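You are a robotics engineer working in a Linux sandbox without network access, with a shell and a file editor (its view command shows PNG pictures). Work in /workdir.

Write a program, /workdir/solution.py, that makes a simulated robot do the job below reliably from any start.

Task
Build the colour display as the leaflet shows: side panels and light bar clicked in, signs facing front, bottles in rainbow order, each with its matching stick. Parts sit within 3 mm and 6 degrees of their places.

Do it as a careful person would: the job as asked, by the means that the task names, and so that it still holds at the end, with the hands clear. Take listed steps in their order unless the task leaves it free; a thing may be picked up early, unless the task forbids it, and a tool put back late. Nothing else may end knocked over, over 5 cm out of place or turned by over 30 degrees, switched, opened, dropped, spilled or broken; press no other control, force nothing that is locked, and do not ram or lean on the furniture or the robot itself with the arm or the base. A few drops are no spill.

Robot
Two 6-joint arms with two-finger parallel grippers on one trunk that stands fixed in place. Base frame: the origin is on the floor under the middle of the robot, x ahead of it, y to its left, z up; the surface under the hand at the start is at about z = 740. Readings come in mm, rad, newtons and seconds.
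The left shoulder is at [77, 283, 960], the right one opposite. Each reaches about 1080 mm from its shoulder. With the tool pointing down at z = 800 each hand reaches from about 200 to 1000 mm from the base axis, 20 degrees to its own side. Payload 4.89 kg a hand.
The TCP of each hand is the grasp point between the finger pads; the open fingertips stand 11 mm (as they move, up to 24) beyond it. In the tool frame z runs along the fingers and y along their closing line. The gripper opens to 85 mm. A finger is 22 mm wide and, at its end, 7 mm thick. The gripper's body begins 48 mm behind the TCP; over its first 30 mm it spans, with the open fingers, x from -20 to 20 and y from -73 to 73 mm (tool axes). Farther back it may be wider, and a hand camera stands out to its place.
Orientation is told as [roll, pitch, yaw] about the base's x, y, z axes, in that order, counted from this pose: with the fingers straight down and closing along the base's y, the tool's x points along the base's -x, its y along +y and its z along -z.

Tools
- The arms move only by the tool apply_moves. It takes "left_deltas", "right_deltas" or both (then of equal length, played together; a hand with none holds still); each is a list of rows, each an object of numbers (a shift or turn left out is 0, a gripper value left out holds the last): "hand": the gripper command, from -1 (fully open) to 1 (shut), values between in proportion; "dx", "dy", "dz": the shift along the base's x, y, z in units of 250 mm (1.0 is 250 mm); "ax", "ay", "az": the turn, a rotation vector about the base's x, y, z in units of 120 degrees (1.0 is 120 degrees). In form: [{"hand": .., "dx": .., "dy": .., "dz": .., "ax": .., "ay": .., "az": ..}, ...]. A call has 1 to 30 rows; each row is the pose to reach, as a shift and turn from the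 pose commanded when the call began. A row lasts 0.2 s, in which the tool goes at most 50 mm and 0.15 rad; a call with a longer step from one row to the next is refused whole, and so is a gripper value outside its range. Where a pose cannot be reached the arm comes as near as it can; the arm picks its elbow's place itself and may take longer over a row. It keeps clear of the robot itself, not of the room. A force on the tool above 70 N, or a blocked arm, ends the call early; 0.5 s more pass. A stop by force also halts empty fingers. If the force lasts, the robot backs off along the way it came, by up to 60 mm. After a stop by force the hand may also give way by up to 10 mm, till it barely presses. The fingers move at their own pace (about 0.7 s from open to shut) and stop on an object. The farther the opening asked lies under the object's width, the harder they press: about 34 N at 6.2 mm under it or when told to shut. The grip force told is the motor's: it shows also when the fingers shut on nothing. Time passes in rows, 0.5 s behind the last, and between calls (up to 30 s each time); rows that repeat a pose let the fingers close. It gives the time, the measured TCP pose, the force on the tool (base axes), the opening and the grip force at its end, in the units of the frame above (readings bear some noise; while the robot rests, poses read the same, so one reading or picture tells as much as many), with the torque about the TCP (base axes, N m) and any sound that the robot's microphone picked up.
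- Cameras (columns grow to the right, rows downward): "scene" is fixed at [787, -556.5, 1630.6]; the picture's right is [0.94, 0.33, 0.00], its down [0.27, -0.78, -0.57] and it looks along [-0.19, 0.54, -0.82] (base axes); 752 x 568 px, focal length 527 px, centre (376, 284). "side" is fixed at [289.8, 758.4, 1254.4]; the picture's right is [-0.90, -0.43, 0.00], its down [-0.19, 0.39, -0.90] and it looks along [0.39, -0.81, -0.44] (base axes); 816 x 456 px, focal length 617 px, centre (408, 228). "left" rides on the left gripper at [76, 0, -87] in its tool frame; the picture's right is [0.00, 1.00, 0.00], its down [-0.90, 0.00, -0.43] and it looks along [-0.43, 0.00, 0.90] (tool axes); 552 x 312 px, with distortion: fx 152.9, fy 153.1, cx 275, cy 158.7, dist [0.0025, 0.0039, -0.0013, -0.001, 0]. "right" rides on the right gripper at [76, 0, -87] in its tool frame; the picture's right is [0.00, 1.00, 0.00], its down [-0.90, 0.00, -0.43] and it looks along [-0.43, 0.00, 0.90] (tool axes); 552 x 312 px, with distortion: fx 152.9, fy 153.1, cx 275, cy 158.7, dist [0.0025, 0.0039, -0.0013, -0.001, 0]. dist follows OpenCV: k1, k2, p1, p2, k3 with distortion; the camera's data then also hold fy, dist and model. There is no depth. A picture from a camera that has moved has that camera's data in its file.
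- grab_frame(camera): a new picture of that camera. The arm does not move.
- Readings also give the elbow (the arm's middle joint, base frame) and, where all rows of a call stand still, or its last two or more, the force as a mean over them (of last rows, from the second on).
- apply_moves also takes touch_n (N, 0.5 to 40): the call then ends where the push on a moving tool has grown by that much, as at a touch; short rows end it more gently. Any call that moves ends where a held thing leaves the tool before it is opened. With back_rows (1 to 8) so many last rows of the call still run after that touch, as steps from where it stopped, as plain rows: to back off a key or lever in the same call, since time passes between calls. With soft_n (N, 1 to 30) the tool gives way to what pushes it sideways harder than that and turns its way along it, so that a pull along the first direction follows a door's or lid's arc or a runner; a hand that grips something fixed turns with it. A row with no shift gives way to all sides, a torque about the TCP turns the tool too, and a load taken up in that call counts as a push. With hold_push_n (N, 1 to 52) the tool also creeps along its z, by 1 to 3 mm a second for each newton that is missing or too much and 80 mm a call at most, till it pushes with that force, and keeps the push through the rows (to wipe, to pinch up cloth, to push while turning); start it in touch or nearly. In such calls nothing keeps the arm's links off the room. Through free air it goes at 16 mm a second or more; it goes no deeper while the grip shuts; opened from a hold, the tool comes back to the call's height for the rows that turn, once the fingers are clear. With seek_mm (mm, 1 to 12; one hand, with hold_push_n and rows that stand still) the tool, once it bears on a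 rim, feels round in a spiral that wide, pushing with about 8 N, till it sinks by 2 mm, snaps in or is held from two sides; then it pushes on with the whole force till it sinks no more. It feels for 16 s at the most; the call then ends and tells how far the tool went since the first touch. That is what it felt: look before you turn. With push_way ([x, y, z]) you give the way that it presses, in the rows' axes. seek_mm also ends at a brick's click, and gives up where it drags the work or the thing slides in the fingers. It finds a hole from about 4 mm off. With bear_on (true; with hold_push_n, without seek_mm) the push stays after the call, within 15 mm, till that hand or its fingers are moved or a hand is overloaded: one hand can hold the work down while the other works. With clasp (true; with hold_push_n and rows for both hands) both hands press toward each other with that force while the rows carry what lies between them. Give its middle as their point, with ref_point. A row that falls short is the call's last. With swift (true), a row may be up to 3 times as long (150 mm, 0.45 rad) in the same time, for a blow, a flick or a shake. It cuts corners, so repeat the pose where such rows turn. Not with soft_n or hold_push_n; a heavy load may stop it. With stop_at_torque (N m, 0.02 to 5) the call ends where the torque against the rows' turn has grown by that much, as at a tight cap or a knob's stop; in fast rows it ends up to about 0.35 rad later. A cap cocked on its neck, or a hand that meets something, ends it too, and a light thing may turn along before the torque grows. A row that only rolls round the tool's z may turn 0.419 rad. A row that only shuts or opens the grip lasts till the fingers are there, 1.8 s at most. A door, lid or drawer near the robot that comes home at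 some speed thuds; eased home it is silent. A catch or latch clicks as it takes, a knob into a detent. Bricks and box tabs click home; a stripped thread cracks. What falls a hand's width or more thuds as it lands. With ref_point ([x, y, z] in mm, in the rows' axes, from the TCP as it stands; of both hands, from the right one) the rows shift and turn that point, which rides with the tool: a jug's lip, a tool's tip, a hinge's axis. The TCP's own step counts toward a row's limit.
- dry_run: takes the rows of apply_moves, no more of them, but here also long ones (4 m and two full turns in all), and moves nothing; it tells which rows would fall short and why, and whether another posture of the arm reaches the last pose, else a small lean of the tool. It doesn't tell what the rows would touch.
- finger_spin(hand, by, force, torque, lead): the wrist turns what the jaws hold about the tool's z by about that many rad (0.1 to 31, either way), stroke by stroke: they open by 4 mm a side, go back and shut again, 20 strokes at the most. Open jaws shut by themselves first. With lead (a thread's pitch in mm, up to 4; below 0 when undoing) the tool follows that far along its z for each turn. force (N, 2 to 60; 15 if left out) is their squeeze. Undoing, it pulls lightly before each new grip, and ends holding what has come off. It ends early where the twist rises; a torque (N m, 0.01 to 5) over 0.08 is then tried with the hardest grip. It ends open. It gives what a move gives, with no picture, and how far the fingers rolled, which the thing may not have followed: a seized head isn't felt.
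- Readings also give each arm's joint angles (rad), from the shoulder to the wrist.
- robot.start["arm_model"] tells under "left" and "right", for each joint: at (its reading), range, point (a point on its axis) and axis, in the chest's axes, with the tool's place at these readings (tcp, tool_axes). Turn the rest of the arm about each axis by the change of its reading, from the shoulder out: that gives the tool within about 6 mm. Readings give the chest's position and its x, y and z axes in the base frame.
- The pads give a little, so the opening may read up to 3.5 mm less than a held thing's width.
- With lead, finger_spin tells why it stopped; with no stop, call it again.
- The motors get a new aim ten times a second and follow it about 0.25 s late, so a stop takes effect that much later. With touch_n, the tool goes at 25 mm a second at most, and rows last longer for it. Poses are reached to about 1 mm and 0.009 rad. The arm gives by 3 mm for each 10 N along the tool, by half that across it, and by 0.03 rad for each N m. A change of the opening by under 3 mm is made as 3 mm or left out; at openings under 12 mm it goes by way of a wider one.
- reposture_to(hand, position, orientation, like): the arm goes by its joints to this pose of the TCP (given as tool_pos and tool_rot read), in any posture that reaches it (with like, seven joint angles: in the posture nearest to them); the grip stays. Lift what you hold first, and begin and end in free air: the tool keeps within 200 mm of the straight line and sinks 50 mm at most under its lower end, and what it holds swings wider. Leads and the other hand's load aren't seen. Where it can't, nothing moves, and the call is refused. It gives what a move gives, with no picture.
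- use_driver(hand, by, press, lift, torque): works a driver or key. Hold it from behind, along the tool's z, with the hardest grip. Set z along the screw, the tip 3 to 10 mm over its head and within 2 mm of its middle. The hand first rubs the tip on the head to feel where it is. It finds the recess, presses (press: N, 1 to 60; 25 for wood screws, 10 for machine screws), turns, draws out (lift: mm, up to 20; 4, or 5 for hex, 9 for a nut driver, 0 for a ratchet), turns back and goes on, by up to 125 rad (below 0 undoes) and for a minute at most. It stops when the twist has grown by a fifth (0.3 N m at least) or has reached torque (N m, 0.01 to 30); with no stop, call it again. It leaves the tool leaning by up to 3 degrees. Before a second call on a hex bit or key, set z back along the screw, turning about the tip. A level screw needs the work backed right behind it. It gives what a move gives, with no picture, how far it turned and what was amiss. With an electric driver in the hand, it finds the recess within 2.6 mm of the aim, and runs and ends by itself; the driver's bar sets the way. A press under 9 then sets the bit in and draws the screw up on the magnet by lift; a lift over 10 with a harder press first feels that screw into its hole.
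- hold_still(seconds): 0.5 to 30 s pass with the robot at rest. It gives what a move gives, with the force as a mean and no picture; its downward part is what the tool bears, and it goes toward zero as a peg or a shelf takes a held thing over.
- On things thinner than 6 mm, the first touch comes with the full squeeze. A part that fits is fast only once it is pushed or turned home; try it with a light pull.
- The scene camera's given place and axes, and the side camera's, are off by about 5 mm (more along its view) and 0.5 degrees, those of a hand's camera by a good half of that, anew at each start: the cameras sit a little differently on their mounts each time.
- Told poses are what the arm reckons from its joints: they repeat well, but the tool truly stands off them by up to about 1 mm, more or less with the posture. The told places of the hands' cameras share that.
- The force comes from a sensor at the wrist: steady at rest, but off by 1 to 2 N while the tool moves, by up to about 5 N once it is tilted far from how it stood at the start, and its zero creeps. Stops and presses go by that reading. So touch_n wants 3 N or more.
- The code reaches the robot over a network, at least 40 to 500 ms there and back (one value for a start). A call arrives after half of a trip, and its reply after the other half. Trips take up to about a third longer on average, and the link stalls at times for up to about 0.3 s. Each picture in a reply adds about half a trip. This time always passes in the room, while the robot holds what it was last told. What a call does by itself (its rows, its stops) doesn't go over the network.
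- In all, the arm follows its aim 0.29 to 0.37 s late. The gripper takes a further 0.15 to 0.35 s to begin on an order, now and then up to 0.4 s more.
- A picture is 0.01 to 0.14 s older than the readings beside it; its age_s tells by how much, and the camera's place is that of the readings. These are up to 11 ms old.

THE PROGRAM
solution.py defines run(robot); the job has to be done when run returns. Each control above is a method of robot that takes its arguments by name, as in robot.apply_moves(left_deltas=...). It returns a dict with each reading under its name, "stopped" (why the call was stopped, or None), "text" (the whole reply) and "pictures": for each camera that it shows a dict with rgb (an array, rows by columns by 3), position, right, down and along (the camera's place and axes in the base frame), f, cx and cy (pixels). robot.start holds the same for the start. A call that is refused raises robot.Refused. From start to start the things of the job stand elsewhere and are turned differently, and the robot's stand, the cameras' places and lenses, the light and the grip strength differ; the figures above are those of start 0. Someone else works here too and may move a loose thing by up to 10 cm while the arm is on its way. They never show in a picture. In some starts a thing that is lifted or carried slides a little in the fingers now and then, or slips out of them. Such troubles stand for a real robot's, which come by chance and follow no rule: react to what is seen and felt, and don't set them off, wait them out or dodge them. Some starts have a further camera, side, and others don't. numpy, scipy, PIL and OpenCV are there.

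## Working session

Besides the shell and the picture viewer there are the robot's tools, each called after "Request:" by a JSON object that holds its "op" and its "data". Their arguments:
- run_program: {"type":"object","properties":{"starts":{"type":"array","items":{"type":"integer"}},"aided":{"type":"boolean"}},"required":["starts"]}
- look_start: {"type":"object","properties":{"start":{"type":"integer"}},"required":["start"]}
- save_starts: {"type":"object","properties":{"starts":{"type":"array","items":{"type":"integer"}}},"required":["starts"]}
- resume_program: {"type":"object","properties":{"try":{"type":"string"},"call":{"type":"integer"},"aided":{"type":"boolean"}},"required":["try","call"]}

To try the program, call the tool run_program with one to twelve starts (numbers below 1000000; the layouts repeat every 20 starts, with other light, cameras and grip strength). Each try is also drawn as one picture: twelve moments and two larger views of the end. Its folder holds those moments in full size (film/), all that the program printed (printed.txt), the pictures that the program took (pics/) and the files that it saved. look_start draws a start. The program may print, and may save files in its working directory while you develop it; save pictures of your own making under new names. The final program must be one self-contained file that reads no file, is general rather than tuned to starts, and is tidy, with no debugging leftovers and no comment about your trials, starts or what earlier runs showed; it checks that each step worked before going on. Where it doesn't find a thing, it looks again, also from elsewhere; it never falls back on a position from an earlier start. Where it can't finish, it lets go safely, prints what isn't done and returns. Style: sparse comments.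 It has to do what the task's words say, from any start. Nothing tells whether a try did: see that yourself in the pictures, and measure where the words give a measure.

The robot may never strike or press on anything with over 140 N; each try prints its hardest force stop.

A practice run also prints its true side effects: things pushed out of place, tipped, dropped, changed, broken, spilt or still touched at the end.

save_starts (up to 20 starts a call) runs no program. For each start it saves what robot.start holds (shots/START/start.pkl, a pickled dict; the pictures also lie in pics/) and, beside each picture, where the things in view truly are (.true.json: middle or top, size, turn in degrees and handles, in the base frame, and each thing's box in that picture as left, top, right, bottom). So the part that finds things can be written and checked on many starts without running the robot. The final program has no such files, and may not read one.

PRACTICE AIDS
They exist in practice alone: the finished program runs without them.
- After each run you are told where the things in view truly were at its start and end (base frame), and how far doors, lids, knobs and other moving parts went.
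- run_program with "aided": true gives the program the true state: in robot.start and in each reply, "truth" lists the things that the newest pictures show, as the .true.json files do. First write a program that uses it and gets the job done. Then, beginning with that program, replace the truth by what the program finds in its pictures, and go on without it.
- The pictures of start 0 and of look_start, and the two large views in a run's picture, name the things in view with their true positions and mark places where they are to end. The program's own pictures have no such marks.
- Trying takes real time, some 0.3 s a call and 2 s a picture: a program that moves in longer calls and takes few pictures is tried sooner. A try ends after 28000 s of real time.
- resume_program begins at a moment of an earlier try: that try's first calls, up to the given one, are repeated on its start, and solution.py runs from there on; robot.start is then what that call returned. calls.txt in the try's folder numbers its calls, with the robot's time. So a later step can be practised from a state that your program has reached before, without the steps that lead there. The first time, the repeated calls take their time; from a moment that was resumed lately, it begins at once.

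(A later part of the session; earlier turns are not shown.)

```bash
cd /workdir; ls; wc -l src/*; cat src/a_geo.py src/b_kit.py
```

```text
__pycache__
dev
pics
runs
shots
solution.py
src
start0
v
  166 src/a_geo.py
  241 src/b_kit.py
  284 src/c_vis.py
  152 src/d_hand.py
  729 src/e_job.py
   85 src/z_dev.py
 1657 total
"""Builds the colour display in the order of its leaflet.

Lengths are in mm, poses are 4x4 matrices. A part's frame has its origin under
the middle of its foot, x toward the back of the display and z up.
"""
from contextlib import suppress
from functools import lru_cache
from itertools import groupby, product

import cv2
import numpy as np
from numpy.linalg import inv, norm
from scipy import ndimage
from scipy.spatial import ConvexHull, cKDTree
from scipy.spatial.transform import Rotation

UP = np.array([0.0, 0.0, 1.0])
DOWN = np.diag([-1.0, 1.0, -1.0, 1.0])


class Failed(Exception):
    """A step did not work."""


# ---------------------------------------------------------------- poses

def pose(at=(0, 0, 0), roll=0, pitch=0, yaw=0):
    T = np.eye(4)
    T[:3, :3] = Rotation.from_euler("xyz", [roll, pitch, yaw], degrees=True).as_matrix()
    T[:3, 3] = at
    return T


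def moved(T, shift=(0, 0, 0), turn=(0, 0, 0)):
    """T shifted, and turned about its own origin, in the outer frame's axes."""
    T = T.copy()
    T[:3, 3] += shift
    T[:3, :3] = Rotation.from_rotvec(turn).as_matrix() @ T[:3, :3]
    return T


def gap(A, B):
    """The shift and the turn that lead from A to B."""
    return B[:3, 3] - A[:3, 3], Rotation.from_matrix(B[:3, :3] @ A[:3, :3].T).as_rotvec()


def nudge(x):
    """Poses from shifts and rotation vectors in degrees."""
    T = np.tile(np.eye(4), (*x.shape[:-1], 1, 1))
    T[..., :3, :3] = Rotation.from_rotvec(np.radians(x[..., 3:6])).as_matrix()
    T[..., :3, 3] = x[..., :3]
    return T


def apply(T, points):
    return np.asarray(points) @ T[:3, :3].T + T[:3, 3]


def heading(T):
    return np.degrees(np.arctan2(T[1, 0] - T[0, 1], T[0, 0] + T[1, 1]))


def tilt(T):
    return np.degrees(np.arccos(np.clip(T[2, 2], -1, 1)))


def unit(v):
    return v / (norm(v, axis=-1, keepdims=True) + 1e-9)


def dot(a, b):
    return (a * b).sum(-1)


# ---------------------------------------------------------------- shapes

class Solid:
    """A convex piece of one colour. Edge samples hold point, direction and both faces' normals."""

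    def __init__(self, colour, points):
        self.colour = colour
        hull = ConvexHull(np.array(points, float))
        self.corners = hull.points[hull.vertices]
        self.faces = hull.points[hull.simplices]
        self.planes = np.unique(hull.equations.round(5), axis=0)
        edges = []
        for i, (corners, others) in enumerate(zip(hull.simplices, hull.neighbors)):
            for k, j in enumerate(others):
                n, m = hull.equations[[i, j], :3]
                if j > i and n @ m < 0.9999:
                    edges += edge(*hull.points[np.delete(corners, k)], n, m)
        self.edges = np.array(edges)


def edge(a, b, n, m):
    count = int(np.ceil(min(norm(b - a) / 2, 8 + norm(b - a) / 6)))
    return [(a + (b - a) * (i + 0.5) / count, unit(b - a), n, m) for i in range(count)]


def grid(xs, ys, zs):
    return np.stack(np.meshgrid(xs, ys, zs), -1).reshape(-1, 3).astype(float)


def box(colour, xs, ys, zs):
    return Solid(colour, grid(xs, ys, zs))


def slab(colour, depth, width, zs):
    return box(colour, (-depth / 2, depth / 2), (-width / 2, width / 2), zs)


def circle(x, y, r, z, count=20):
    turns = np.arange(count) * 2 * np.pi / count
    return [(x + r * np.cos(a), y + r * np.sin(a), z) for a in turns]


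def oblong(x, y, depth, width, z):
    return [(x + a * depth / 2, y + b * width / 2, z) for a, b in ((1, 1), (-1, 1), (-1, -1), (1, -1))]


def turned(colour, profile, y=0):
    return Solid(colour, [p for r, z in profile for p in circle(0, y, r, z)])


def plate(depth, width, height, r):
    corners = oblong(0, 0, depth - 2 * r, width - 2 * r, 0)
    return Solid("white", [p for x, y, _ in corners for z in (0, height) for p in circle(x, y, r, z, 12)])


class Shape:
    """Convex solids, the outlines of holes in their top, and marks to know it by.

    A mark is a colour, a weight (below 0 where that colour must not show) and points.
    """

    def __init__(self, solids, marks=(), holes=()):
        self.solids, self.marks = solids, marks
        rims = []
        for outline in map(np.array, holes):
            for a, b in zip(outline, np.roll(outline, -1, 0)):
                rims += edge(a, b, UP, np.cross(UP, unit(b - a)))
        self.rims = np.array(rims).reshape(-1, 4, 3)
        skin = []
        for a, b, c in np.concatenate([s.faces for s in solids]):
            u = np.linspace(0, 1, int(max(norm(b - a), norm(c - a)) / 2.5) + 2)[:, None, None]
            v = np.linspace(0, 1, int(norm(c - b) / 2.5) + 2)[:, None]
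            skin.append((a + u * (b - a + v * (c - b))).reshape(-1, 3))
        skin = np.concatenate([s.corners for s in solids] + skin)
        self.skin = skin[np.unique(np.round(skin / 2) @ [1e6, 1e3, 1], return_index=True)[1]]


def fingertip(width):
    """How far the fingers reach beyond the TCP."""
    return np.sqrt(57.5 ** 2 - (width / 2 - 5.5) ** 2) - 33


@lru_cache(maxsize=None)
def gripper(width):
    h, t = width / 2, fingertip(width)
    finger = [(h, t), (h + 7, t), (h + 11, t - 6), (h + 11, t - 42), (h, t - 42)]
    links = [(h, t - 39), (h + 13, t - 39), (h + 30, t - 46), (61 + h / 4, -62 - h / 2), (5, -80)]
    solids = [Solid(None, [(x, side * y, z) for y, z in outline for x in (-half, half)])
              for outline, half in ((finger, 11), (links, 19)) for side in (-1, 1)]
    return Shape(solids + [
        slab(None, 40, 44, (-80, -47)), turned(None, [(28, -60), (39, -80), (45, -200)]),
        box(None, (-56, -30), (-16, 16), (-120, -82)), box(None, (62, 102), (-24, 24), (-122, -80))])


# ---------------------------------------------------------------- the kit

UPPER = {"red": 82, "orange": 12, "yellow": -58}
LOWER = {"green": 117, "blue": 47, "purple": -23, "pink": -93}
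STICK_ASIDE = -33
WIDEST = 73


def across(half, count=2):
    return np.linspace(-half, half, count)


def tester_holes(x, row, z):
    return ([circle(x, y, 13.75, z) for y in row.values()]
            + [oblong(x, y + STICK_ASIDE, 3.6, 9, z) for y in row.values()])


def white_top(depth, width, z):
    x, y = depth / 2, width / 2
    return [("white", 1, grid(across(x - 5, 3), across(y - 5, 7), z)),
            ("white", -0.4, grid(across(x + 12), across(y - 20, 4), z)),
            ("white", -0.4, grid(across(x - 5, 3), across(y + 12), z))]


BASE = Shape([plate(140, 290, 16, 8)], white_top(140, 290, 16),
             tester_holes(-26, LOWER, 16) + [oblong(-59, 0, 4.6, 181, 16)]
             + [oblong(40, y, 36.4, 6.4, 16) for y in (-128, 128)]
             + [circle(40, y, 3.2, 16, 8) for y in (-70, 70)])
SHELF = Shape([plate(56, 290, 14, 5)], white_top(56, 290, 14),
              tester_holes(-9, UPPER, 14) + [oblong(19, 0, 4.6, 121, 14)]
              + [oblong(0, y, 23, 7.2, 14) for y in (-128, 128)])
SHELF_EDGE = Shape(SHELF.solids, [
    ("white", 1, grid(28, across(138, 9), (3, 7, 11))), ("white", -0.4, grid(28, across(155), (4, 10))),
    ("white", -0.5, grid(30, across(100, 4), (-9, 23)))])
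PANEL = Shape([slab("plum", 54, 6, (10, 68)), slab("plum", 35, 6, (0, 12)), slab("plum", 22, 6, (66, 80))],
              [("plum", 1, grid(across(24, 4), 0, (14, 30, 48, 65))), ("plum", 0.3, grid(across(8), 0, (72, 77))),
               ("plum", -0.4, grid(across(33), 0, (20, 40, 60, 78)))])
BAR = Shape([slab("cream", 15, 174, (17, 22)), slab("steel", 18, 180, (8, 18))]
            + [turned(None, [(2.5, 0), (2.5, 9)], y) for y in (-70, 70)],
            [("cream", 1, grid(across(4, 3), across(83, 9), 21)), ("cream", -0.4, grid(across(4), across(102), 21)),
             ("cream", -0.4, grid(across(21), across(70, 4), 21)), ("cream", -0.3, grid(0, across(70, 4), (3, 35)))])
BAR_BELOW = Shape(BAR.solids, [
    ("white", 1, grid(across(5, 3), across(84, 8), 8)), ("gold", 0.3, grid(0, across(70), (2, 6))),
    ("white", -0.4, grid(across(4), across(102), 8)), ("white", -0.5, grid(across(21), across(70, 4), 8))])
HEADER = Shape([slab("plum", 4, 190, (11, 115)), slab("plum", 4, 120, (0, 13))],
               [("plum", 1, grid(-2, across(88, 9), 111)), ("plum", 0.5, grid(-2, (-90, -72, 72, 90), (80, 95)))]
               + [(colour, 0.2, grid(-2, 75 - 25 * i, (30, 55))) for i, colour in enumerate([*UPPER, *LOWER])])
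SIGN = Shape([slab("gold", 4, 180, (0, 28))],
             [("gold", 1, grid(0, across(86, 12), (12, 25))), ("gold", -0.4, grid(0, across(98), (12, 25))),
              ("gold", -0.3, grid(0, across(60, 3), 42))])


def bottle(colour):
    return Shape([turned(colour, [(12, 0), (13, 2), (13, 29), (11.7, 33.5), (8, 37)]),
                  turned("black", [(7.5, 38.5), (7, 70)])],
                 [(colour, 1, grid(across(7), across(7), (8, 18, 29))),
                  ("black", 0.6, grid(across(3), across(3), (44, 55, 66))),
                  (colour, -0.4, grid(across(17), across(17), 18))])


def stick(colour):
    outline = [(6.5, 52), (7, 60), (6.8, 68), (5.6, 74), (3.4, 77.7), (1, 79)]
    nail = [(x + 3.6 * (k * half / 7) ** 2, k * half, z)
            for half, z in outline for k in (-1, -0.6, 0, 0.6, 1) for x in (-1.25, 0)]
    return Shape([Solid(colour, nail), slab("ivory", 2.5, 8, (0, 52))],
                 [(colour, 1, grid(0.5, across(4, 3), (55, 61, 67, 73))),
                  ("white", 0.3, grid(0, across(1.5), (8, 20, 30, 40, 47))),
                  ("white", -0.15, grid(0, across(9), (8, 20, 30, 40))),
                  (colour, -0.4, grid(0, across(12), (56, 70))), (colour, -0.4, grid(0, across(3), (42, 88)))])


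def grips(at, yaws, pitches, beyond):
    """Tool poses in a part's frame that pinch it at a point so far beyond the TCP."""
    return [pose(at, pitch=pitch, yaw=yaw) @ DOWN @ pose((0, 0, -beyond)) for pitch in pitches for yaw in yaws]


def side_grips(height, beyond):
    return [pose((0, y, height), pitch=side) @ grip
            for grip in grips((0, 0, 0), (90, -90), (0,), beyond) for y in (-38, 38) for side in (-90, 90)]


class Part:
    holder = None    # what it stands in on the board
    other_looks = ()  # when it has toppled
    stand = 0        # its foot's height over the board there
    bulk = 0         # how far over its middle its coloured piece sits
    turns = range(-90, 90, 6)
    alike = (0,)     # turns about z that leave it the same
    leans = ((0, 0),)  # rolls and pitches at which it may rest in a slot
    play = (1.5, 1.5, 2)
    halfway = []     # grips by which it is turned over in two passes from hand to hand
    clicks = False
    lean_in = 0      # pitch at which it is put in
    sink = 6         # how far under its seat it is pushed while feeling for it
    clearance = 10   # how much wider than it the fingers open to let go
    sweeps = ()      # to stand it upright: the fingertips' height, pitch and yaw, two openings, strokes along x

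    def __init__(self, name, shape, on, seat, depth):
        self.name, self.shape, self.on, self.place, self.depth = name, shape, on, pose(seat), depth
        self.pose, self.home, self.found, self.misses, self.shunts = None, None, False, [], 0
        self.size = np.ptp(shape.skin, axis=0)
        self.middle = shape.skin.min(0) + self.size / 2
        self.pivot = self.middle + self.bulk * UP

    @property
    def seat(self):
        return self.on.pose @ self.place

    def in_seat(self):
        return norm(gap(self.seat, self.pose)[0]) < 3 and tilt(self.pose) < 12

    def straight(self):
        return self.in_seat() and tilt(self.pose) < (4.5 if self.sweeps else 5.5)

    def width_in(self, grip):
        points = apply(inv(grip), self.shape.skin)
        return np.ptp(points[(abs(points[:, 0]) < 11) & (points[:, 2] < 22), 1])

    def closing_lines(self):
        """Directions across the part as it lies, each with the sine of its angle to the nearest face's normal."""
        long = self.size.argmax()
        lines = [(self.pose @ pose(yaw=yaw))[:3, i] for yaw in self.alike if 0 <= yaw < 90 for i in {0, 1, 2} - {long}]
        level = unit(np.cross(self.pose[:3, long], UP))
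        askew = min(norm(np.cross(lines, level), axis=1))
        lines += [self.pose[:3, long]] * bool(self.size[long] < WIDEST)
        return [(y, 0) for y in lines if abs(y[2]) < 0.75] + [(level, askew)] * bool(askew > 0.14)

    def pinches(self):
        """Tool poses that close across the part: pose, the points between the fingers, lever arm, askewness."""
        skin, long = apply(self.pose, self.shape.skin), self.size.argmax()
        for (y, askew), pitch in product(self.closing_lines(), range(-45, 46, 15)):
            x, frame = unit(np.cross(UP, y)), pose(apply(self.pose, self.middle))
            frame[:3, :3] = np.c_[x, y, np.cross(x, y)] @ pose(pitch=pitch)[:3, :3]
            for along in across(self.size[long] / 2, int(self.size[long] / 6)) if tilt(frame @ DOWN) < 50 else ():
                at = moved(frame, along * self.pose[:3, long])
                points = apply(inv(at), skin)
                points = points[abs(points[:, 0]) < 11]
                tips = min(points[:, 2].max() + 2, points[:, 2].min() + 22)
                points = points[points[:, 2] < tips]
                low, high = points[:, 1].min(), points[:, 1].max()
                if high - low < WIDEST:
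                    tcp = (0, (low + high) / 2, tips - fingertip(high - low))
                    yield at @ pose(tcp), points - tcp, abs(along) * norm(self.pose[:2, long]), askew

    def missed(self, tool):
        """How often the fingers came away empty from this pose."""
        return sum(norm(gap(tool, miss)[0]) < 5 for miss in self.misses)

    def flips(self, T):
        """The pose, and the same turned by half a turn about each of the part's axes."""
        return [T @ pose(self.pivot, roll, pitch) @ pose(-self.pivot) for roll, pitch in product((0, 180), repeat=2)]

    def topples(self, T):
        """The flips that keep the part's ends on their sides, as toppling does."""
        return [T for T in self.flips(T) if T[:3, 1] @ (np.eye(4) if self.pose is None else self.pose)[:3, 1] >= 0]

    def right_way_round(self, T, views):
        """The true one of the poses that look alike."""
        return T


class Panel(Part):
    holder = Shape([slab(None, 56, 22, (-2, 10))])
    stand, width, clicks, alike = 2, 6, True, (0, 180)
    grips = grips((0, 0, 62), (0,), (-10, -22), 12)


class Bar(Part):
    holder = Shape([turned(None, [(7, -3), (7, 8)], y) for y in (-70, 70)])
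    stand, width, clicks, alike, play, sink = 3, 18, True, (0, 180), (0.4, 1, 2), -3.6
    other_looks, bulk = (BAR_BELOW,), 9
    grips, halfway = grips((0, 0, 13), (90, -90), (0,), 16.4), side_grips(15, 14)

    def right_way_round(self, T, views):
        if self.pose is None or abs(T[2, 2]) < 0.7 or all(view.dazzled for view in views):
            return T
        upright, on_its_head = sorted([T, T @ pose((0, 0, 30), pitch=180)], key=tilt)
        cream = Evidence(BAR, views, []).promise(apply(upright, BAR.marks[0][2])).mean()
        return upright if cream > 0.15 else on_its_head


class Shelf(Part):
    width, turns, play = 56, range(0, 360, 6), (0.1, 0.1, 2)
    other_looks = (SHELF_EDGE,)
    grips, halfway = grips((0, 0, 7), (90, -90), (0,), 13.7), side_grips(7, 26)

    def right_way_round(self, T, views):
        if any(apply(inv(T), view.pose[:3, 3])[2] > 40 for view in views):
            return T
        return max(self.topples(T), key=lambda other: other[:3, 2] @ T[:3, 2])


class Header(Part):
    holder = Shape([slab(None, 18, 136, (-2, 11))])
    stand, width, turns, play = 2, 4, range(0, 360, 9), (0.3, 2, 1.5)
    leans = ((0, 0), (0, -6.5), (0, 6.5))
    grips = grips((0, 0, 103), (90, -90), (0,), 12)
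    sweeps = [(107, 0, 90, 40, 40, (-18, 18, 0))]


class Sign(Part):
    holder = Shape([slab(None, 16, 190, (-2, 9))])
    stand, width, play, lean_in, sink, clearance = 1.5, 4, (0.3, 1.5, 1.5), -6, -3, 4
    grips, halfway = grips((0, 0, 24), (90, -90), (0,), 21.5), side_grips(14, 16)

    def right_way_round(self, T, views):
        if abs(T[2, 2]) > 0.7:
            upright, on_its_head = sorted(self.topples(T), key=tilt)
            return upright if self.pose is None or tilt(self.pose) < 90 else on_its_head
        face_up, face_down = sorted(self.topples(T), key=lambda T: T[2, 0])
        return face_up if shows_lettering(face_up, views) else face_down


class Bottle(Part):
    holder = Shape([turned(None, [(17, 0), (17, 6)])])
    width, bulk, turns, play = 15, -17, (0,), (0.3, 0.3, 0)
    alike = range(-180, 180, 15)
    grips = grips((0, 0, 57), (0,), (-10, -22), 12)


class Stick(Part):
    holder = Shape([slab(None, 16, 22, (0, 16))])
    width, bulk, turns, clearance = 14, 26, (0,), 7
    leans = ((0, 0), (0, -6), (0, 6), (-6, 0), (6, 0))
    grips = grips((1.5, 0, 64), (0,), (-10, -22), 10)
    sweeps = [(69, -20, 90, 28, 6.5, (-5, 2.3)), (70, -12, 0, 32, 17, ())]


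def leaflet(base):
    """The parts in the order in which they go on."""
    shelf = Shelf("shelf", SHELF, base, (40, 0, 74), 12)
    parts = [Panel("right side panel", PANEL, base, (40, -128, 6), 10),
             Panel("left side panel", PANEL, base, (40, 128, 6), 10),
             Bar("light bar", BAR, base, (40, 0, 8), 8),
             shelf, Header("header sign", HEADER, shelf, (19, 0, 4), 10)]
    for row, on, x, z in ((UPPER, shelf, -9, 5), (LOWER, base, -26, 7)):
        parts += [Bottle(c + " bottle", bottle(c), on, (x, y, z), 9) for c, y in row.items()]
        parts += [Stick(c + " stick", stick(c), on, (x, y + STICK_ASIDE, z), 9) for c, y in row.items()]
    return parts + [Sign("front sign", SIGN, base, (-59, 0, 8), 8)]
```

```bash
cd /workdir; cat src/c_vis.py
```

```text
# ---------------------------------------------------------------- seeing

# hue, its spread, least saturation, least and most brightness
TINTS = {
    "red": (356, 10, 0.5, 25, 999), "orange": (19, 10, 0.56, 45, 999), "yellow": (51, 12, 0.52, 60, 999),
    "green": (133, 28, 0.32, 20, 999), "blue": (226, 14, 0.46, 30, 999), "purple": (272, 18, 0.36, 25, 999),
    "pink": (328, 20, 0.22, 90, 999), "plum": (326, 16, 0.3, 25, 240), "gold": (40, 12, 0.56, 30, 999),
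}


def ramp(value, middle, width):
    return np.clip(0.5 + (value - middle) / width, 0, 1)


def sample(image, uv, method=cv2.INTER_LINEAR):
    flat = uv.reshape(-1, 2).astype(np.float32)
    rows = np.resize(flat, (len(flat) // 1024 + 1, 1024, 2))
    out = cv2.remap(image, rows, None, method).astype(np.float32)
    return out.reshape(-1, *image.shape[2:])[:len(flat)].reshape(*uv.shape[:-1], *image.shape[2:])


class View:
    """A picture from a hand's camera, with the grippers as they stood."""

    def __init__(self, picture, hand, grippers):
        self.hand, self.grippers = hand, grippers
        self.rgb = np.array(picture["rgb"], np.uint8)
        self.told = pose(picture["position"])
        self.told[:3, :3] = Rotation.from_matrix(
            np.array([picture[k] for k in ("right", "down", "along")]).T).as_matrix()
        self.focal = np.array([picture["f"], picture.get("fy", picture["f"])])
        self.centre = np.array([picture["cx"], picture["cy"]]) - 0.5
        self.dist = picture.get("dist", [0] * 5)
        self.dazzled = (self.rgb.min(2) > 245).mean() > 0.25
        self.maps = {}

    @property
    def pose(self):
        return self.told @ self.hand.mount

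    def pixels(self, points):
        """Where points given in the camera's frame show."""
        k1, k2, p1, p2, k3 = self.dist
        x, y = (np.clip(points[..., i] / np.maximum(points[..., 2], 1e-3), -2.5, 2.5) for i in (0, 1))
        r = x * x + y * y
        s = np.maximum(1 + r * (k1 + r * (k2 + r * k3)), 0.8) + 2 * (p1 * y + p2 * x)
        return np.stack([x * s + p2 * r, y * s + p1 * r], -1) * self.focal + self.centre

    def project(self, points):
        return self.pixels(apply(inv(self.pose), points))

    def likeness(self, colour):
        """For each pixel, from 0 to 255, how much it looks like that colour."""
        if colour not in self.maps:
            rgb = cv2.GaussianBlur(np.float32(self.rgb), (0, 0), 0.6) * np.float32(self.hand.balance)
            hue, sat, value = cv2.split(cv2.cvtColor(rgb, cv2.COLOR_RGB2HSV))
            if colour in TINTS:
                middle, spread, pale, dark, bright = TINTS[colour]
                like = (ramp(spread, abs((hue - middle + 180) % 360 - 180), 6) * ramp(sat, pale, 0.16)
                        * ramp(value, dark, 20) * ramp(bright, value, 40))
                if colour == "pink":
                    like *= ramp(0.6, sat, 0.12)
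            elif colour == "cream":
                like = ramp(20, abs(hue - 54), 10) * ramp(0.08, abs(sat - 0.13), 0.04) * ramp(value, 160, 40)
            elif colour == "black":
                like = ramp(60, value, 40)
            else:
                like = ramp(0.26, sat, 0.12) * ramp(rgb[..., 0] / np.percentile(rgb.min(2), 98), 0.7, 0.16)
            self.maps[colour] = np.uint8(255 * like)
        return self.maps[colour]

    def cover(self, things, margin):
        mask = np.zeros(self.rgb.shape[:2], np.uint8)
        for shape, T in things:
            for solid in shape.solids:
                points = apply(inv(self.pose) @ T, solid.corners)
                if points[:, 2].min() > 3:
                    cv2.fillConvexPoly(mask, cv2.convexHull(self.pixels(points).round().astype(np.int32)), 1)
        return cv2.dilate(mask, np.ones((2 * margin + 1,) * 2, np.uint8)) > 0


def hidden(points, eye, solid, margin):
    """Which points the solid, grown by the margin, hides from the eye."""
    normals, offsets = solid.planes[:, :3], solid.planes[:, 3] - margin
    start, rate = normals @ eye + offsets, (points - eye) @ normals.T
    if start.max() < 0:
        return np.zeros(len(points), bool)
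    cross = -start / np.where(abs(rate) < 1e-9, 1e-9, rate)
    return np.where(rate <= -1e-9, cross, 0).max(1) < np.where(rate > -1e-9, cross, 1).min(1).clip(max=1)


def outline(view, shape, T, others):
    """The shape's edge samples that this view should show: colour, point, direction, way out."""
    eye = apply(inv(T), view.pose[:3, 3])
    groups = []
    for solid in shape.solids:
        point, along, n, m = solid.edges.transpose(1, 0, 2)
        a, b = dot(n, unit(eye - point)), dot(m, unit(eye - point))
        keep = a * b < 0
        if solid.colour == "white":
            facing = np.where(a[:, None] > 0, n, m)
            keep &= (abs(facing[:, 2]) > 0.9) | (facing @ T[2, :3] > 0.7)
        if solid.colour:
            groups.append((solid, point[keep], along[keep], unit(n + m)[keep]))
    if len(shape.rims) and eye[2] > 40:
        groups.append((shape.solids[0], shape.rims[:, 0], shape.rims[:, 1], shape.rims[:, 3]))
    screens = [(*o, 1.5) for o in others] + [(*g, 2) for g in view.grippers]
    for owner, point, along, out in groups:
        uv = view.project(apply(T, point))
        keep = ((uv > 6) & (uv < np.array(view.rgb.shape[1::-1]) - 7)).all(1)
        for solid in shape.solids:
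            if solid is not owner:
                keep &= ~hidden(point, eye, solid, 0.3 if solid.colour == owner.colour else -0.3)
        for screen, S, margin in screens:
            local, local_eye = apply(inv(S) @ T, point), apply(inv(S), view.pose[:3, 3])
            for solid in screen.solids:
                keep[keep] = ~hidden(local[keep], local_eye, solid, margin)
        if keep.any():
            yield owner.colour, point[keep], along[keep], out[keep]


def find_edges(view, samples, C, reach):
    """Seeks each sample's edge within reach (pixels); C leads from the shape's frame to the camera's."""
    steps = np.arange(-reach - 2.5, reach + 2.51, 0.25)
    found = [np.zeros((0, 8))]
    for colour, point, along, out in samples:
        uv = view.pixels(apply(C, point))
        tangent = unit(view.pixels(apply(C, point + 0.1 * along)) - uv)
        normal = tangent[:, ::-1] * [1, -1]
        normal *= np.sign(dot(view.pixels(apply(C, point + 0.1 * out)) - uv, normal))[:, None]
        line = uv[:, None] + steps[:, None] * normal[:, None]
        rgb = sum(sample(view.rgb, line + k * tangent[:, None], method=cv2.INTER_CUBIC) for k in (-0.7, 0, 0.7)) / 3
        slope = -4 * ndimage.gaussian_filter1d(rgb, 2, axis=1, order=1)[:, 8:-8]
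        if colour == "white":
            strength = slope.mean(2)
        else:
            strength = dot(slope, unit(rgb[:, 6:-10] - rgb[:, 16:])) / 1.7
        merit = strength * np.exp(-0.4 * (steps[8:-8] / reach) ** 2)
        if colour in TINTS or colour == "black":
            like = sample(view.likeness(colour), line) / 255
            merit *= np.clip(np.maximum(like[:, :-16], like[:, 4:-12]) - 0.7 * like[:, 16:], 0.2, 1)
        rows, best = np.arange(len(uv)), merit[:, 1:-1].argmax(1) + 1
        for _ in range(3):
            best = np.clip(best + np.stack([strength[rows, best + k] for k in (-1, 0, 1)]).argmax(0) - 1,
                           1, merit.shape[1] - 2)
        a, b, c = (strength[rows, best + k] for k in (-1, 0, 1))
        offset = steps[8 + best] + np.clip(0.125 * (a - c) / (a - 2 * b + c - 1e-6), -0.2, 0.2)
        weight = ramp(merit[rows, best], 6, 8) * (b >= a) * (b >= c)
        found.append(np.c_[point, uv + offset[:, None] * normal, normal, weight])
    return np.concatenate(found)


def fit(views, samples, placing, spread, reaches):
    """Finds the x (prior: 0 +- spread) for which placing(x), one matrix a view, lays the samples on edges.

    Gives x and the share of the samples that then lie on one.
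    """
    spread = np.append(spread, 0.3) + 1e-4
    x = np.zeros(len(spread))

    def misses(x):
        # the last unknown is how much blur fattens the thing
        return np.concatenate([dot(v.pixels(apply(C, e[:, :3])) - e[:, 3:5], e[:, 5:7]) + x[-1]
                               for v, C, e in zip(views, placing(x[:-1]), edges)])

    for reach in reaches:
        edges = [find_edges(v, s, C, reach) for v, s, C in zip(views, samples, placing(x[:-1]))]
        trust = np.concatenate(edges)[:, 7]
        miss = misses(x)
        slopes = np.stack([(misses(x + d) - miss) / 1e-3 for d in 1e-3 * np.eye(len(x))], 1)
        for _ in range(4):
            weight = 3 * trust / (1 + (miss / (0.25 * reach)) ** 2)
            x = x - np.linalg.solve(slopes.T * weight @ slopes + np.diag(spread ** -2),
                                    slopes.T @ (weight * miss) + x / spread ** 2)
            miss = misses(x)
    return x[:-1], (trust * (abs(miss) < 0.8)).sum() / (len(miss) + 5)


def refine(shape, T, views, others, spread, about=None, reaches=(4, 2.5, 1.5, 1.5)):
    """Fits a pose to the pictures' edges; spread (mm, degrees) is in the axes of the frame `about`."""
    about = T if about is None else about
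    cameras = [inv(v.pose) @ about for v in views]
    rest = inv(about) @ T
    samples = [list(outline(v, shape, T, others)) for v in views]
    x, share = fit(views, samples, lambda x: np.array(cameras) @ nudge(x) @ rest, spread, reaches)
    return about @ nudge(x) @ rest, share


def shows_lettering(T, views):
    """Whether the front sign, posed so, has its lettering toward the cameras."""
    lines = [apply(T, grid(-2, across(60, 120), z)) for z in (12, 18, 23.5)]
    under, text, over = (np.reshape([sample(v.rgb[..., 0], v.project(points)) for v in views], (-1, 30)).mean(1)
                         for points in lines)
    return np.median(text / (np.minimum(under, over) + 1)) < 0.91


def favour_first(fits, by=0.15):
    """The first of these fits, unless another is clearly better."""
    return max(fits, key=lambda f: f[1] + by * (f is fits[0]))


def calibrate(hand, views, T):
    """Finds how the camera truly sits on the hand, and the base's pose with it."""
    for reaches in ((7, 5, 4), (3, 2, 1.5, 1.5)):
        cameras = np.array([inv(v.pose) @ T for v in views])
        samples = [list(outline(v, BASE, T, [])) for v in views]
        x, share = fit(views, samples, lambda x: inv(nudge(x[:6])) @ cameras @ nudge(x[6:]),
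                       [4, 4, 4, 0.5, 0.5, 0.5, 8, 8, 8, 0, 0, 3], reaches)
        hand.mount, T = hand.mount @ nudge(x[:6]), T @ nudge(x[6:])
    top = apply(T, BASE.marks[0][2])
    white = np.concatenate([sample(v.rgb, v.project(top)) for v in views])
    white = np.median(white[white.min(1) > 120], axis=0)
    hand.balance = white.mean() / white
    return T, share


class Evidence:
    """Rates poses of a shape by its marks' colours.

    What grippers and known things cover doesn't count, nor what the evidence from `before` shows as well.
    """

    def __init__(self, shape, views, others, before=None):
        self.shape, self.views, self.before, self.maps = shape, views, before, {}
        for view, colour in product(views, {mark[0] for mark in shape.marks}):
            alike = [o for o in others if colour == "white" or o[0].solids[0].colour != "white"]
            free = ~(view.cover(view.grippers, 2) | view.cover(alike, 1))
            if view.dazzled:
                free = free * (0 if colour in ("white", "cream") else 0.3)
            self.maps[view, colour] = np.uint8(np.dstack([view.likeness(colour) * free, 255 * free]))

    def seen(self, colour, points):
        """Summed likeness and summed weight at the points; near views count more."""
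        total = 0
        for view in self.views:
            local = apply(inv(view.pose).astype(np.float32), points.astype(np.float32))
            weight = np.minimum(1, 220 ** 2 / dot(local, local))[..., None]
            total = total + weight * sample(self.maps[view, colour], view.pixels(local))
        return total / 255

    def rate(self, poses):
        """About 1 for a perfect match, 0 for none."""
        score = 0
        for colour, weight, points in self.shape.marks:
            total = self.seen(colour, points @ poses[:, :3, :3].transpose(0, 2, 1) + poses[:, None, :3, 3]).mean(1)
            score = score + weight * total[:, 0] / (total[:, 1] + 0.05 * len(self.views))
        score = score / sum(max(mark[1], 0) for mark in self.shape.marks)
        return score - self.before.rate(poses).clip(0) if self.before else score

    def promise(self, places):
        """How much each place looks like the first mark."""
        batches = np.array_split(places, len(places) // 30000 + 1)
        total = np.concatenate([self.seen(self.shape.marks[0][0], batch) for batch in batches])
        likeness = total[:, 0] / (total[:, 1] + 0.1 * len(self.views))
        return likeness - 0.7 * self.before.promise(places) if self.before else likeness

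    def climb(self, T, spread, about=None):
        """The best pose near T, and its rating."""
        about = moved(T, T[:3, :3] @ self.shape.marks[0][2].mean(0)) if about is None else about
        rest, rng = inv(about) @ T, np.random.default_rng(0)
        middle, spread = np.zeros(6), np.array(spread, float)
        for _ in range(6):
            tries = middle + spread * rng.normal(size=(200, 6))
            best = tries[np.argsort(-self.rate(about @ nudge(tries) @ rest))[:25]]
            middle, spread = best.mean(0), 0.7 * best.std(0) + 0.3 * spread
        T = about @ nudge(middle) @ rest
        return T, self.rate(T[None])[0]

    def search(self, places, attitudes, spread):
        """Likely poses, best first; places are where the first mark's middle may be."""
        points, likeness = self.shape.marks[0][2], self.promise(places)
        places = places[np.argsort(-likeness)[:np.clip((likeness > 0.4).sum(), 30, 60000 // len(attitudes))]]
        poses = np.repeat(np.array(attitudes)[:, None], len(places), 1)
        poses[..., :3, 3] = places - poses[..., :3, :3] @ points.mean(0)
        scores = np.concatenate([self.rate(batch) for batch in poses])
        poses, places, found = poses.reshape(-1, 4, 4), np.tile(places, (len(attitudes), 1)), []
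        for _ in range(4):
            best = scores.argmax()
            found.append(self.climb(poses[best], spread))
            near = norm(places - places[best], axis=1) < 12 + 0.2 * np.ptp(points, axis=0).max()
            scores[near & (abs(poses[:, :3, 0] @ poses[best, :3, 0]) > 0.7)] = -1
        return sorted(found, key=lambda f: -f[1])
```

```bash
cd /workdir; cat src/d_hand.py
```

```text
# ---------------------------------------------------------------- moving

def blend(A, B, share):
    """A tool pose between A and B, turning the way that keeps the wrist off its stop."""
    turns = [heading(T @ DOWN) for T in (A, B)]
    swings = [gap(pose(yaw=turn) @ DOWN, T)[1] for turn, T in zip(turns, (A, B))]
    at, turn, swing = ((1 - share) * a + share * b for a, b in ((A[:3, 3], B[:3, 3]), turns, swings))
    return moved(pose(at, yaw=turn) @ DOWN, turn=swing)


def line(A, B, step):
    shift, turn = gap(A, B)
    turn = max(norm(turn), np.radians(abs(heading(A @ DOWN) - heading(B @ DOWN))))
    count = int(np.ceil(max(norm(shift) / step, turn / 0.12, 1e-3)))
    return [blend(A, B, i / count) for i in range(1, count + 1)]


class Ground:
    """Heights of the known things, seen from above. What is under the split height has a map of its own."""

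    CELL = 2.5

    def __init__(self, things, floor, margin, split=0):
        self.heights, self.split = np.full((480, 800, 2), floor, np.float32), split
        for shape, T in things:
            points = apply(T, shape.skin)
            np.maximum.at(self.heights, self.cells(points), points[:, 2])
        size = 1 + 2 * round(margin / self.CELL)
        self.heights = ndimage.maximum_filter(self.heights, (size, size, 1))

    def cells(self, points):
        rows, columns = np.clip((points[:, :2] + (0, 1000)) / self.CELL, 0, (479, 799)).astype(int).T
        return rows, columns, (points[:, 2] > self.split).astype(int)

    def depths(self, points):
        return self.heights[self.cells(points)] - points[:, 2]

    def lift(self, points):
        """How far the points must rise to be clear."""
        return self.depths(points).max()

    def fall(self, points):
        """How far the least supported half of the points is from resting on something."""
        depths, sides = self.depths(points), np.array(circle(0, 0, 1, 0, 8)) @ (points - points.mean(0)).T > -3
        return max(-depths[side].max() for side in sides)


class Hand:
    """One arm. `aim` is the pose last commanded, `grip` the tool's pose in the held part's frame."""

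    def __init__(self, robot, side):
        self.robot, self.side = robot, side
        self.outward = 1 if side == "left" else -1
        self.shoulder = np.array(robot.start["arm_model"][side]["point"][0][:2])
        self.mount, self.balance, self.dazzled = np.eye(4), np.ones(3), False
        self.part, self.grip, self.source, self.clicked = None, None, None, False
        self.read(robot.start)
        self.aim, self.opening = self.pose, 85

    def read(self, reply):
        self.pose = pose(reply[self.side + "_tool_pos"], *np.degrees(reply[self.side + "_tool_rot"])) @ DOWN
        self.width = reply[self.side + "_width"]
        self.joints = reply[self.side + "_joint angles"]
        heard = reply["text"].partition("heard")[2]
        self.clicked |= "snap" in heard or "click" in heard
        if self.part:
            self.part.pose = self.pose @ inv(self.grip)
            if self.width < 1.5 or "left the tool" in (reply["stopped"] or ""):
                # the arm goes on a little before it stops
                self.part.pose = moved(self.part.pose, 0.3 * gap(self.pose, self.source)[0])
                self.part, self.aim = None, self.pose
                raise Failed("it left the fingers")

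    def rows(self, path):
        keys = ("dx", "dy", "dz", "ax", "ay", "az", "hand")
        steps = [np.r_[shift / 250, np.degrees(turn) / 120, 1 - self.opening / 42.5]
                 for shift, turn in (gap(self.aim, T) for T in path)]
        return {self.side + "_deltas": [dict(zip(keys, step.tolist())) for step in steps]}

    def play(self, path, **options):
        """Runs along the poses; tells whether something stopped it."""
        for first in range(0, len(path), 30):
            piece = path[first:first + 30]
            reply = self.robot.apply_moves(**self.rows(piece), **options)
            self.aim = piece[-1]
            self.read(reply)
            if reply["stopped"]:
                nearest = min(piece, key=lambda T: norm(gap(T, self.pose)[0]))
                self.aim = moved(nearest, UP * gap(nearest, self.pose)[0])
                return True
        return False

    def arrived(self, goal):
        shift, turn = gap(goal, self.pose)
        return norm(shift) < 1.8 and norm(turn) < 0.02

    def settle(self):
        """Makes the commanded pose known again after a contact or a shortfall."""
        goal = moved(self.pose, 3 * UP)
        angles = Rotation.from_matrix((goal @ DOWN)[:3, :3]).as_euler("xyz")
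        try:
            reply = self.robot.reposture_to(hand=self.side, position=goal[:3, 3].tolist(),
                                            orientation=angles.tolist(), like=list(self.joints))
        except self.robot.Refused:
            self.aim = self.pose
        else:
            self.aim = goal
            self.read(reply)

    def follow(self, path, exact=True):
        if self.play(path):
            raise Failed("the arm was stopped on its way")
        if not self.arrived(path[-1]):
            self.settle()
            if exact and (self.play(line(self.aim, path[-1], 20)) or not self.arrived(path[-1])):
                self.settle()
                raise Failed("it is out of reach")

    def shift(self, by, step=20, **options):
        return self.play(line(self.aim, moved(self.aim, by), step), **options)

    def feel(self, down, step=2.2):
        return self.shift(-down * UP, step, touch_n=4)

    def press(self, force):
        self.play([self.aim] * 8, hold_push_n=force, push_way=[0, 0, -1])
        self.aim = moved(self.aim, UP * (gap(self.aim, self.pose)[0] - 0.4 * force))

    def open(self, opening):
        self.opening = min(opening, 85)
        self.play([self.aim])

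    def close_on(self, part, grip, width, least=None):
        self.open(0)
        if not (least or max(width - 3.5, 1.5)) < self.width < width + 2.5:
            self.open(max(width, self.width) + 12)
            raise Failed("the fingers didn't get it")
        self.part, self.grip, self.source, part.misses = part, grip, self.pose, []

    def let_go(self):
        part, self.part = self.part, None
        if part:
            self.open(self.width + part.clearance)

    def reaches(self, *path):
        return "every row is in reach" in self.robot.dry_run(**self.rows(path))["text"]

    @property
    def shape(self):
        return gripper(2 * round(self.width / 2))
```

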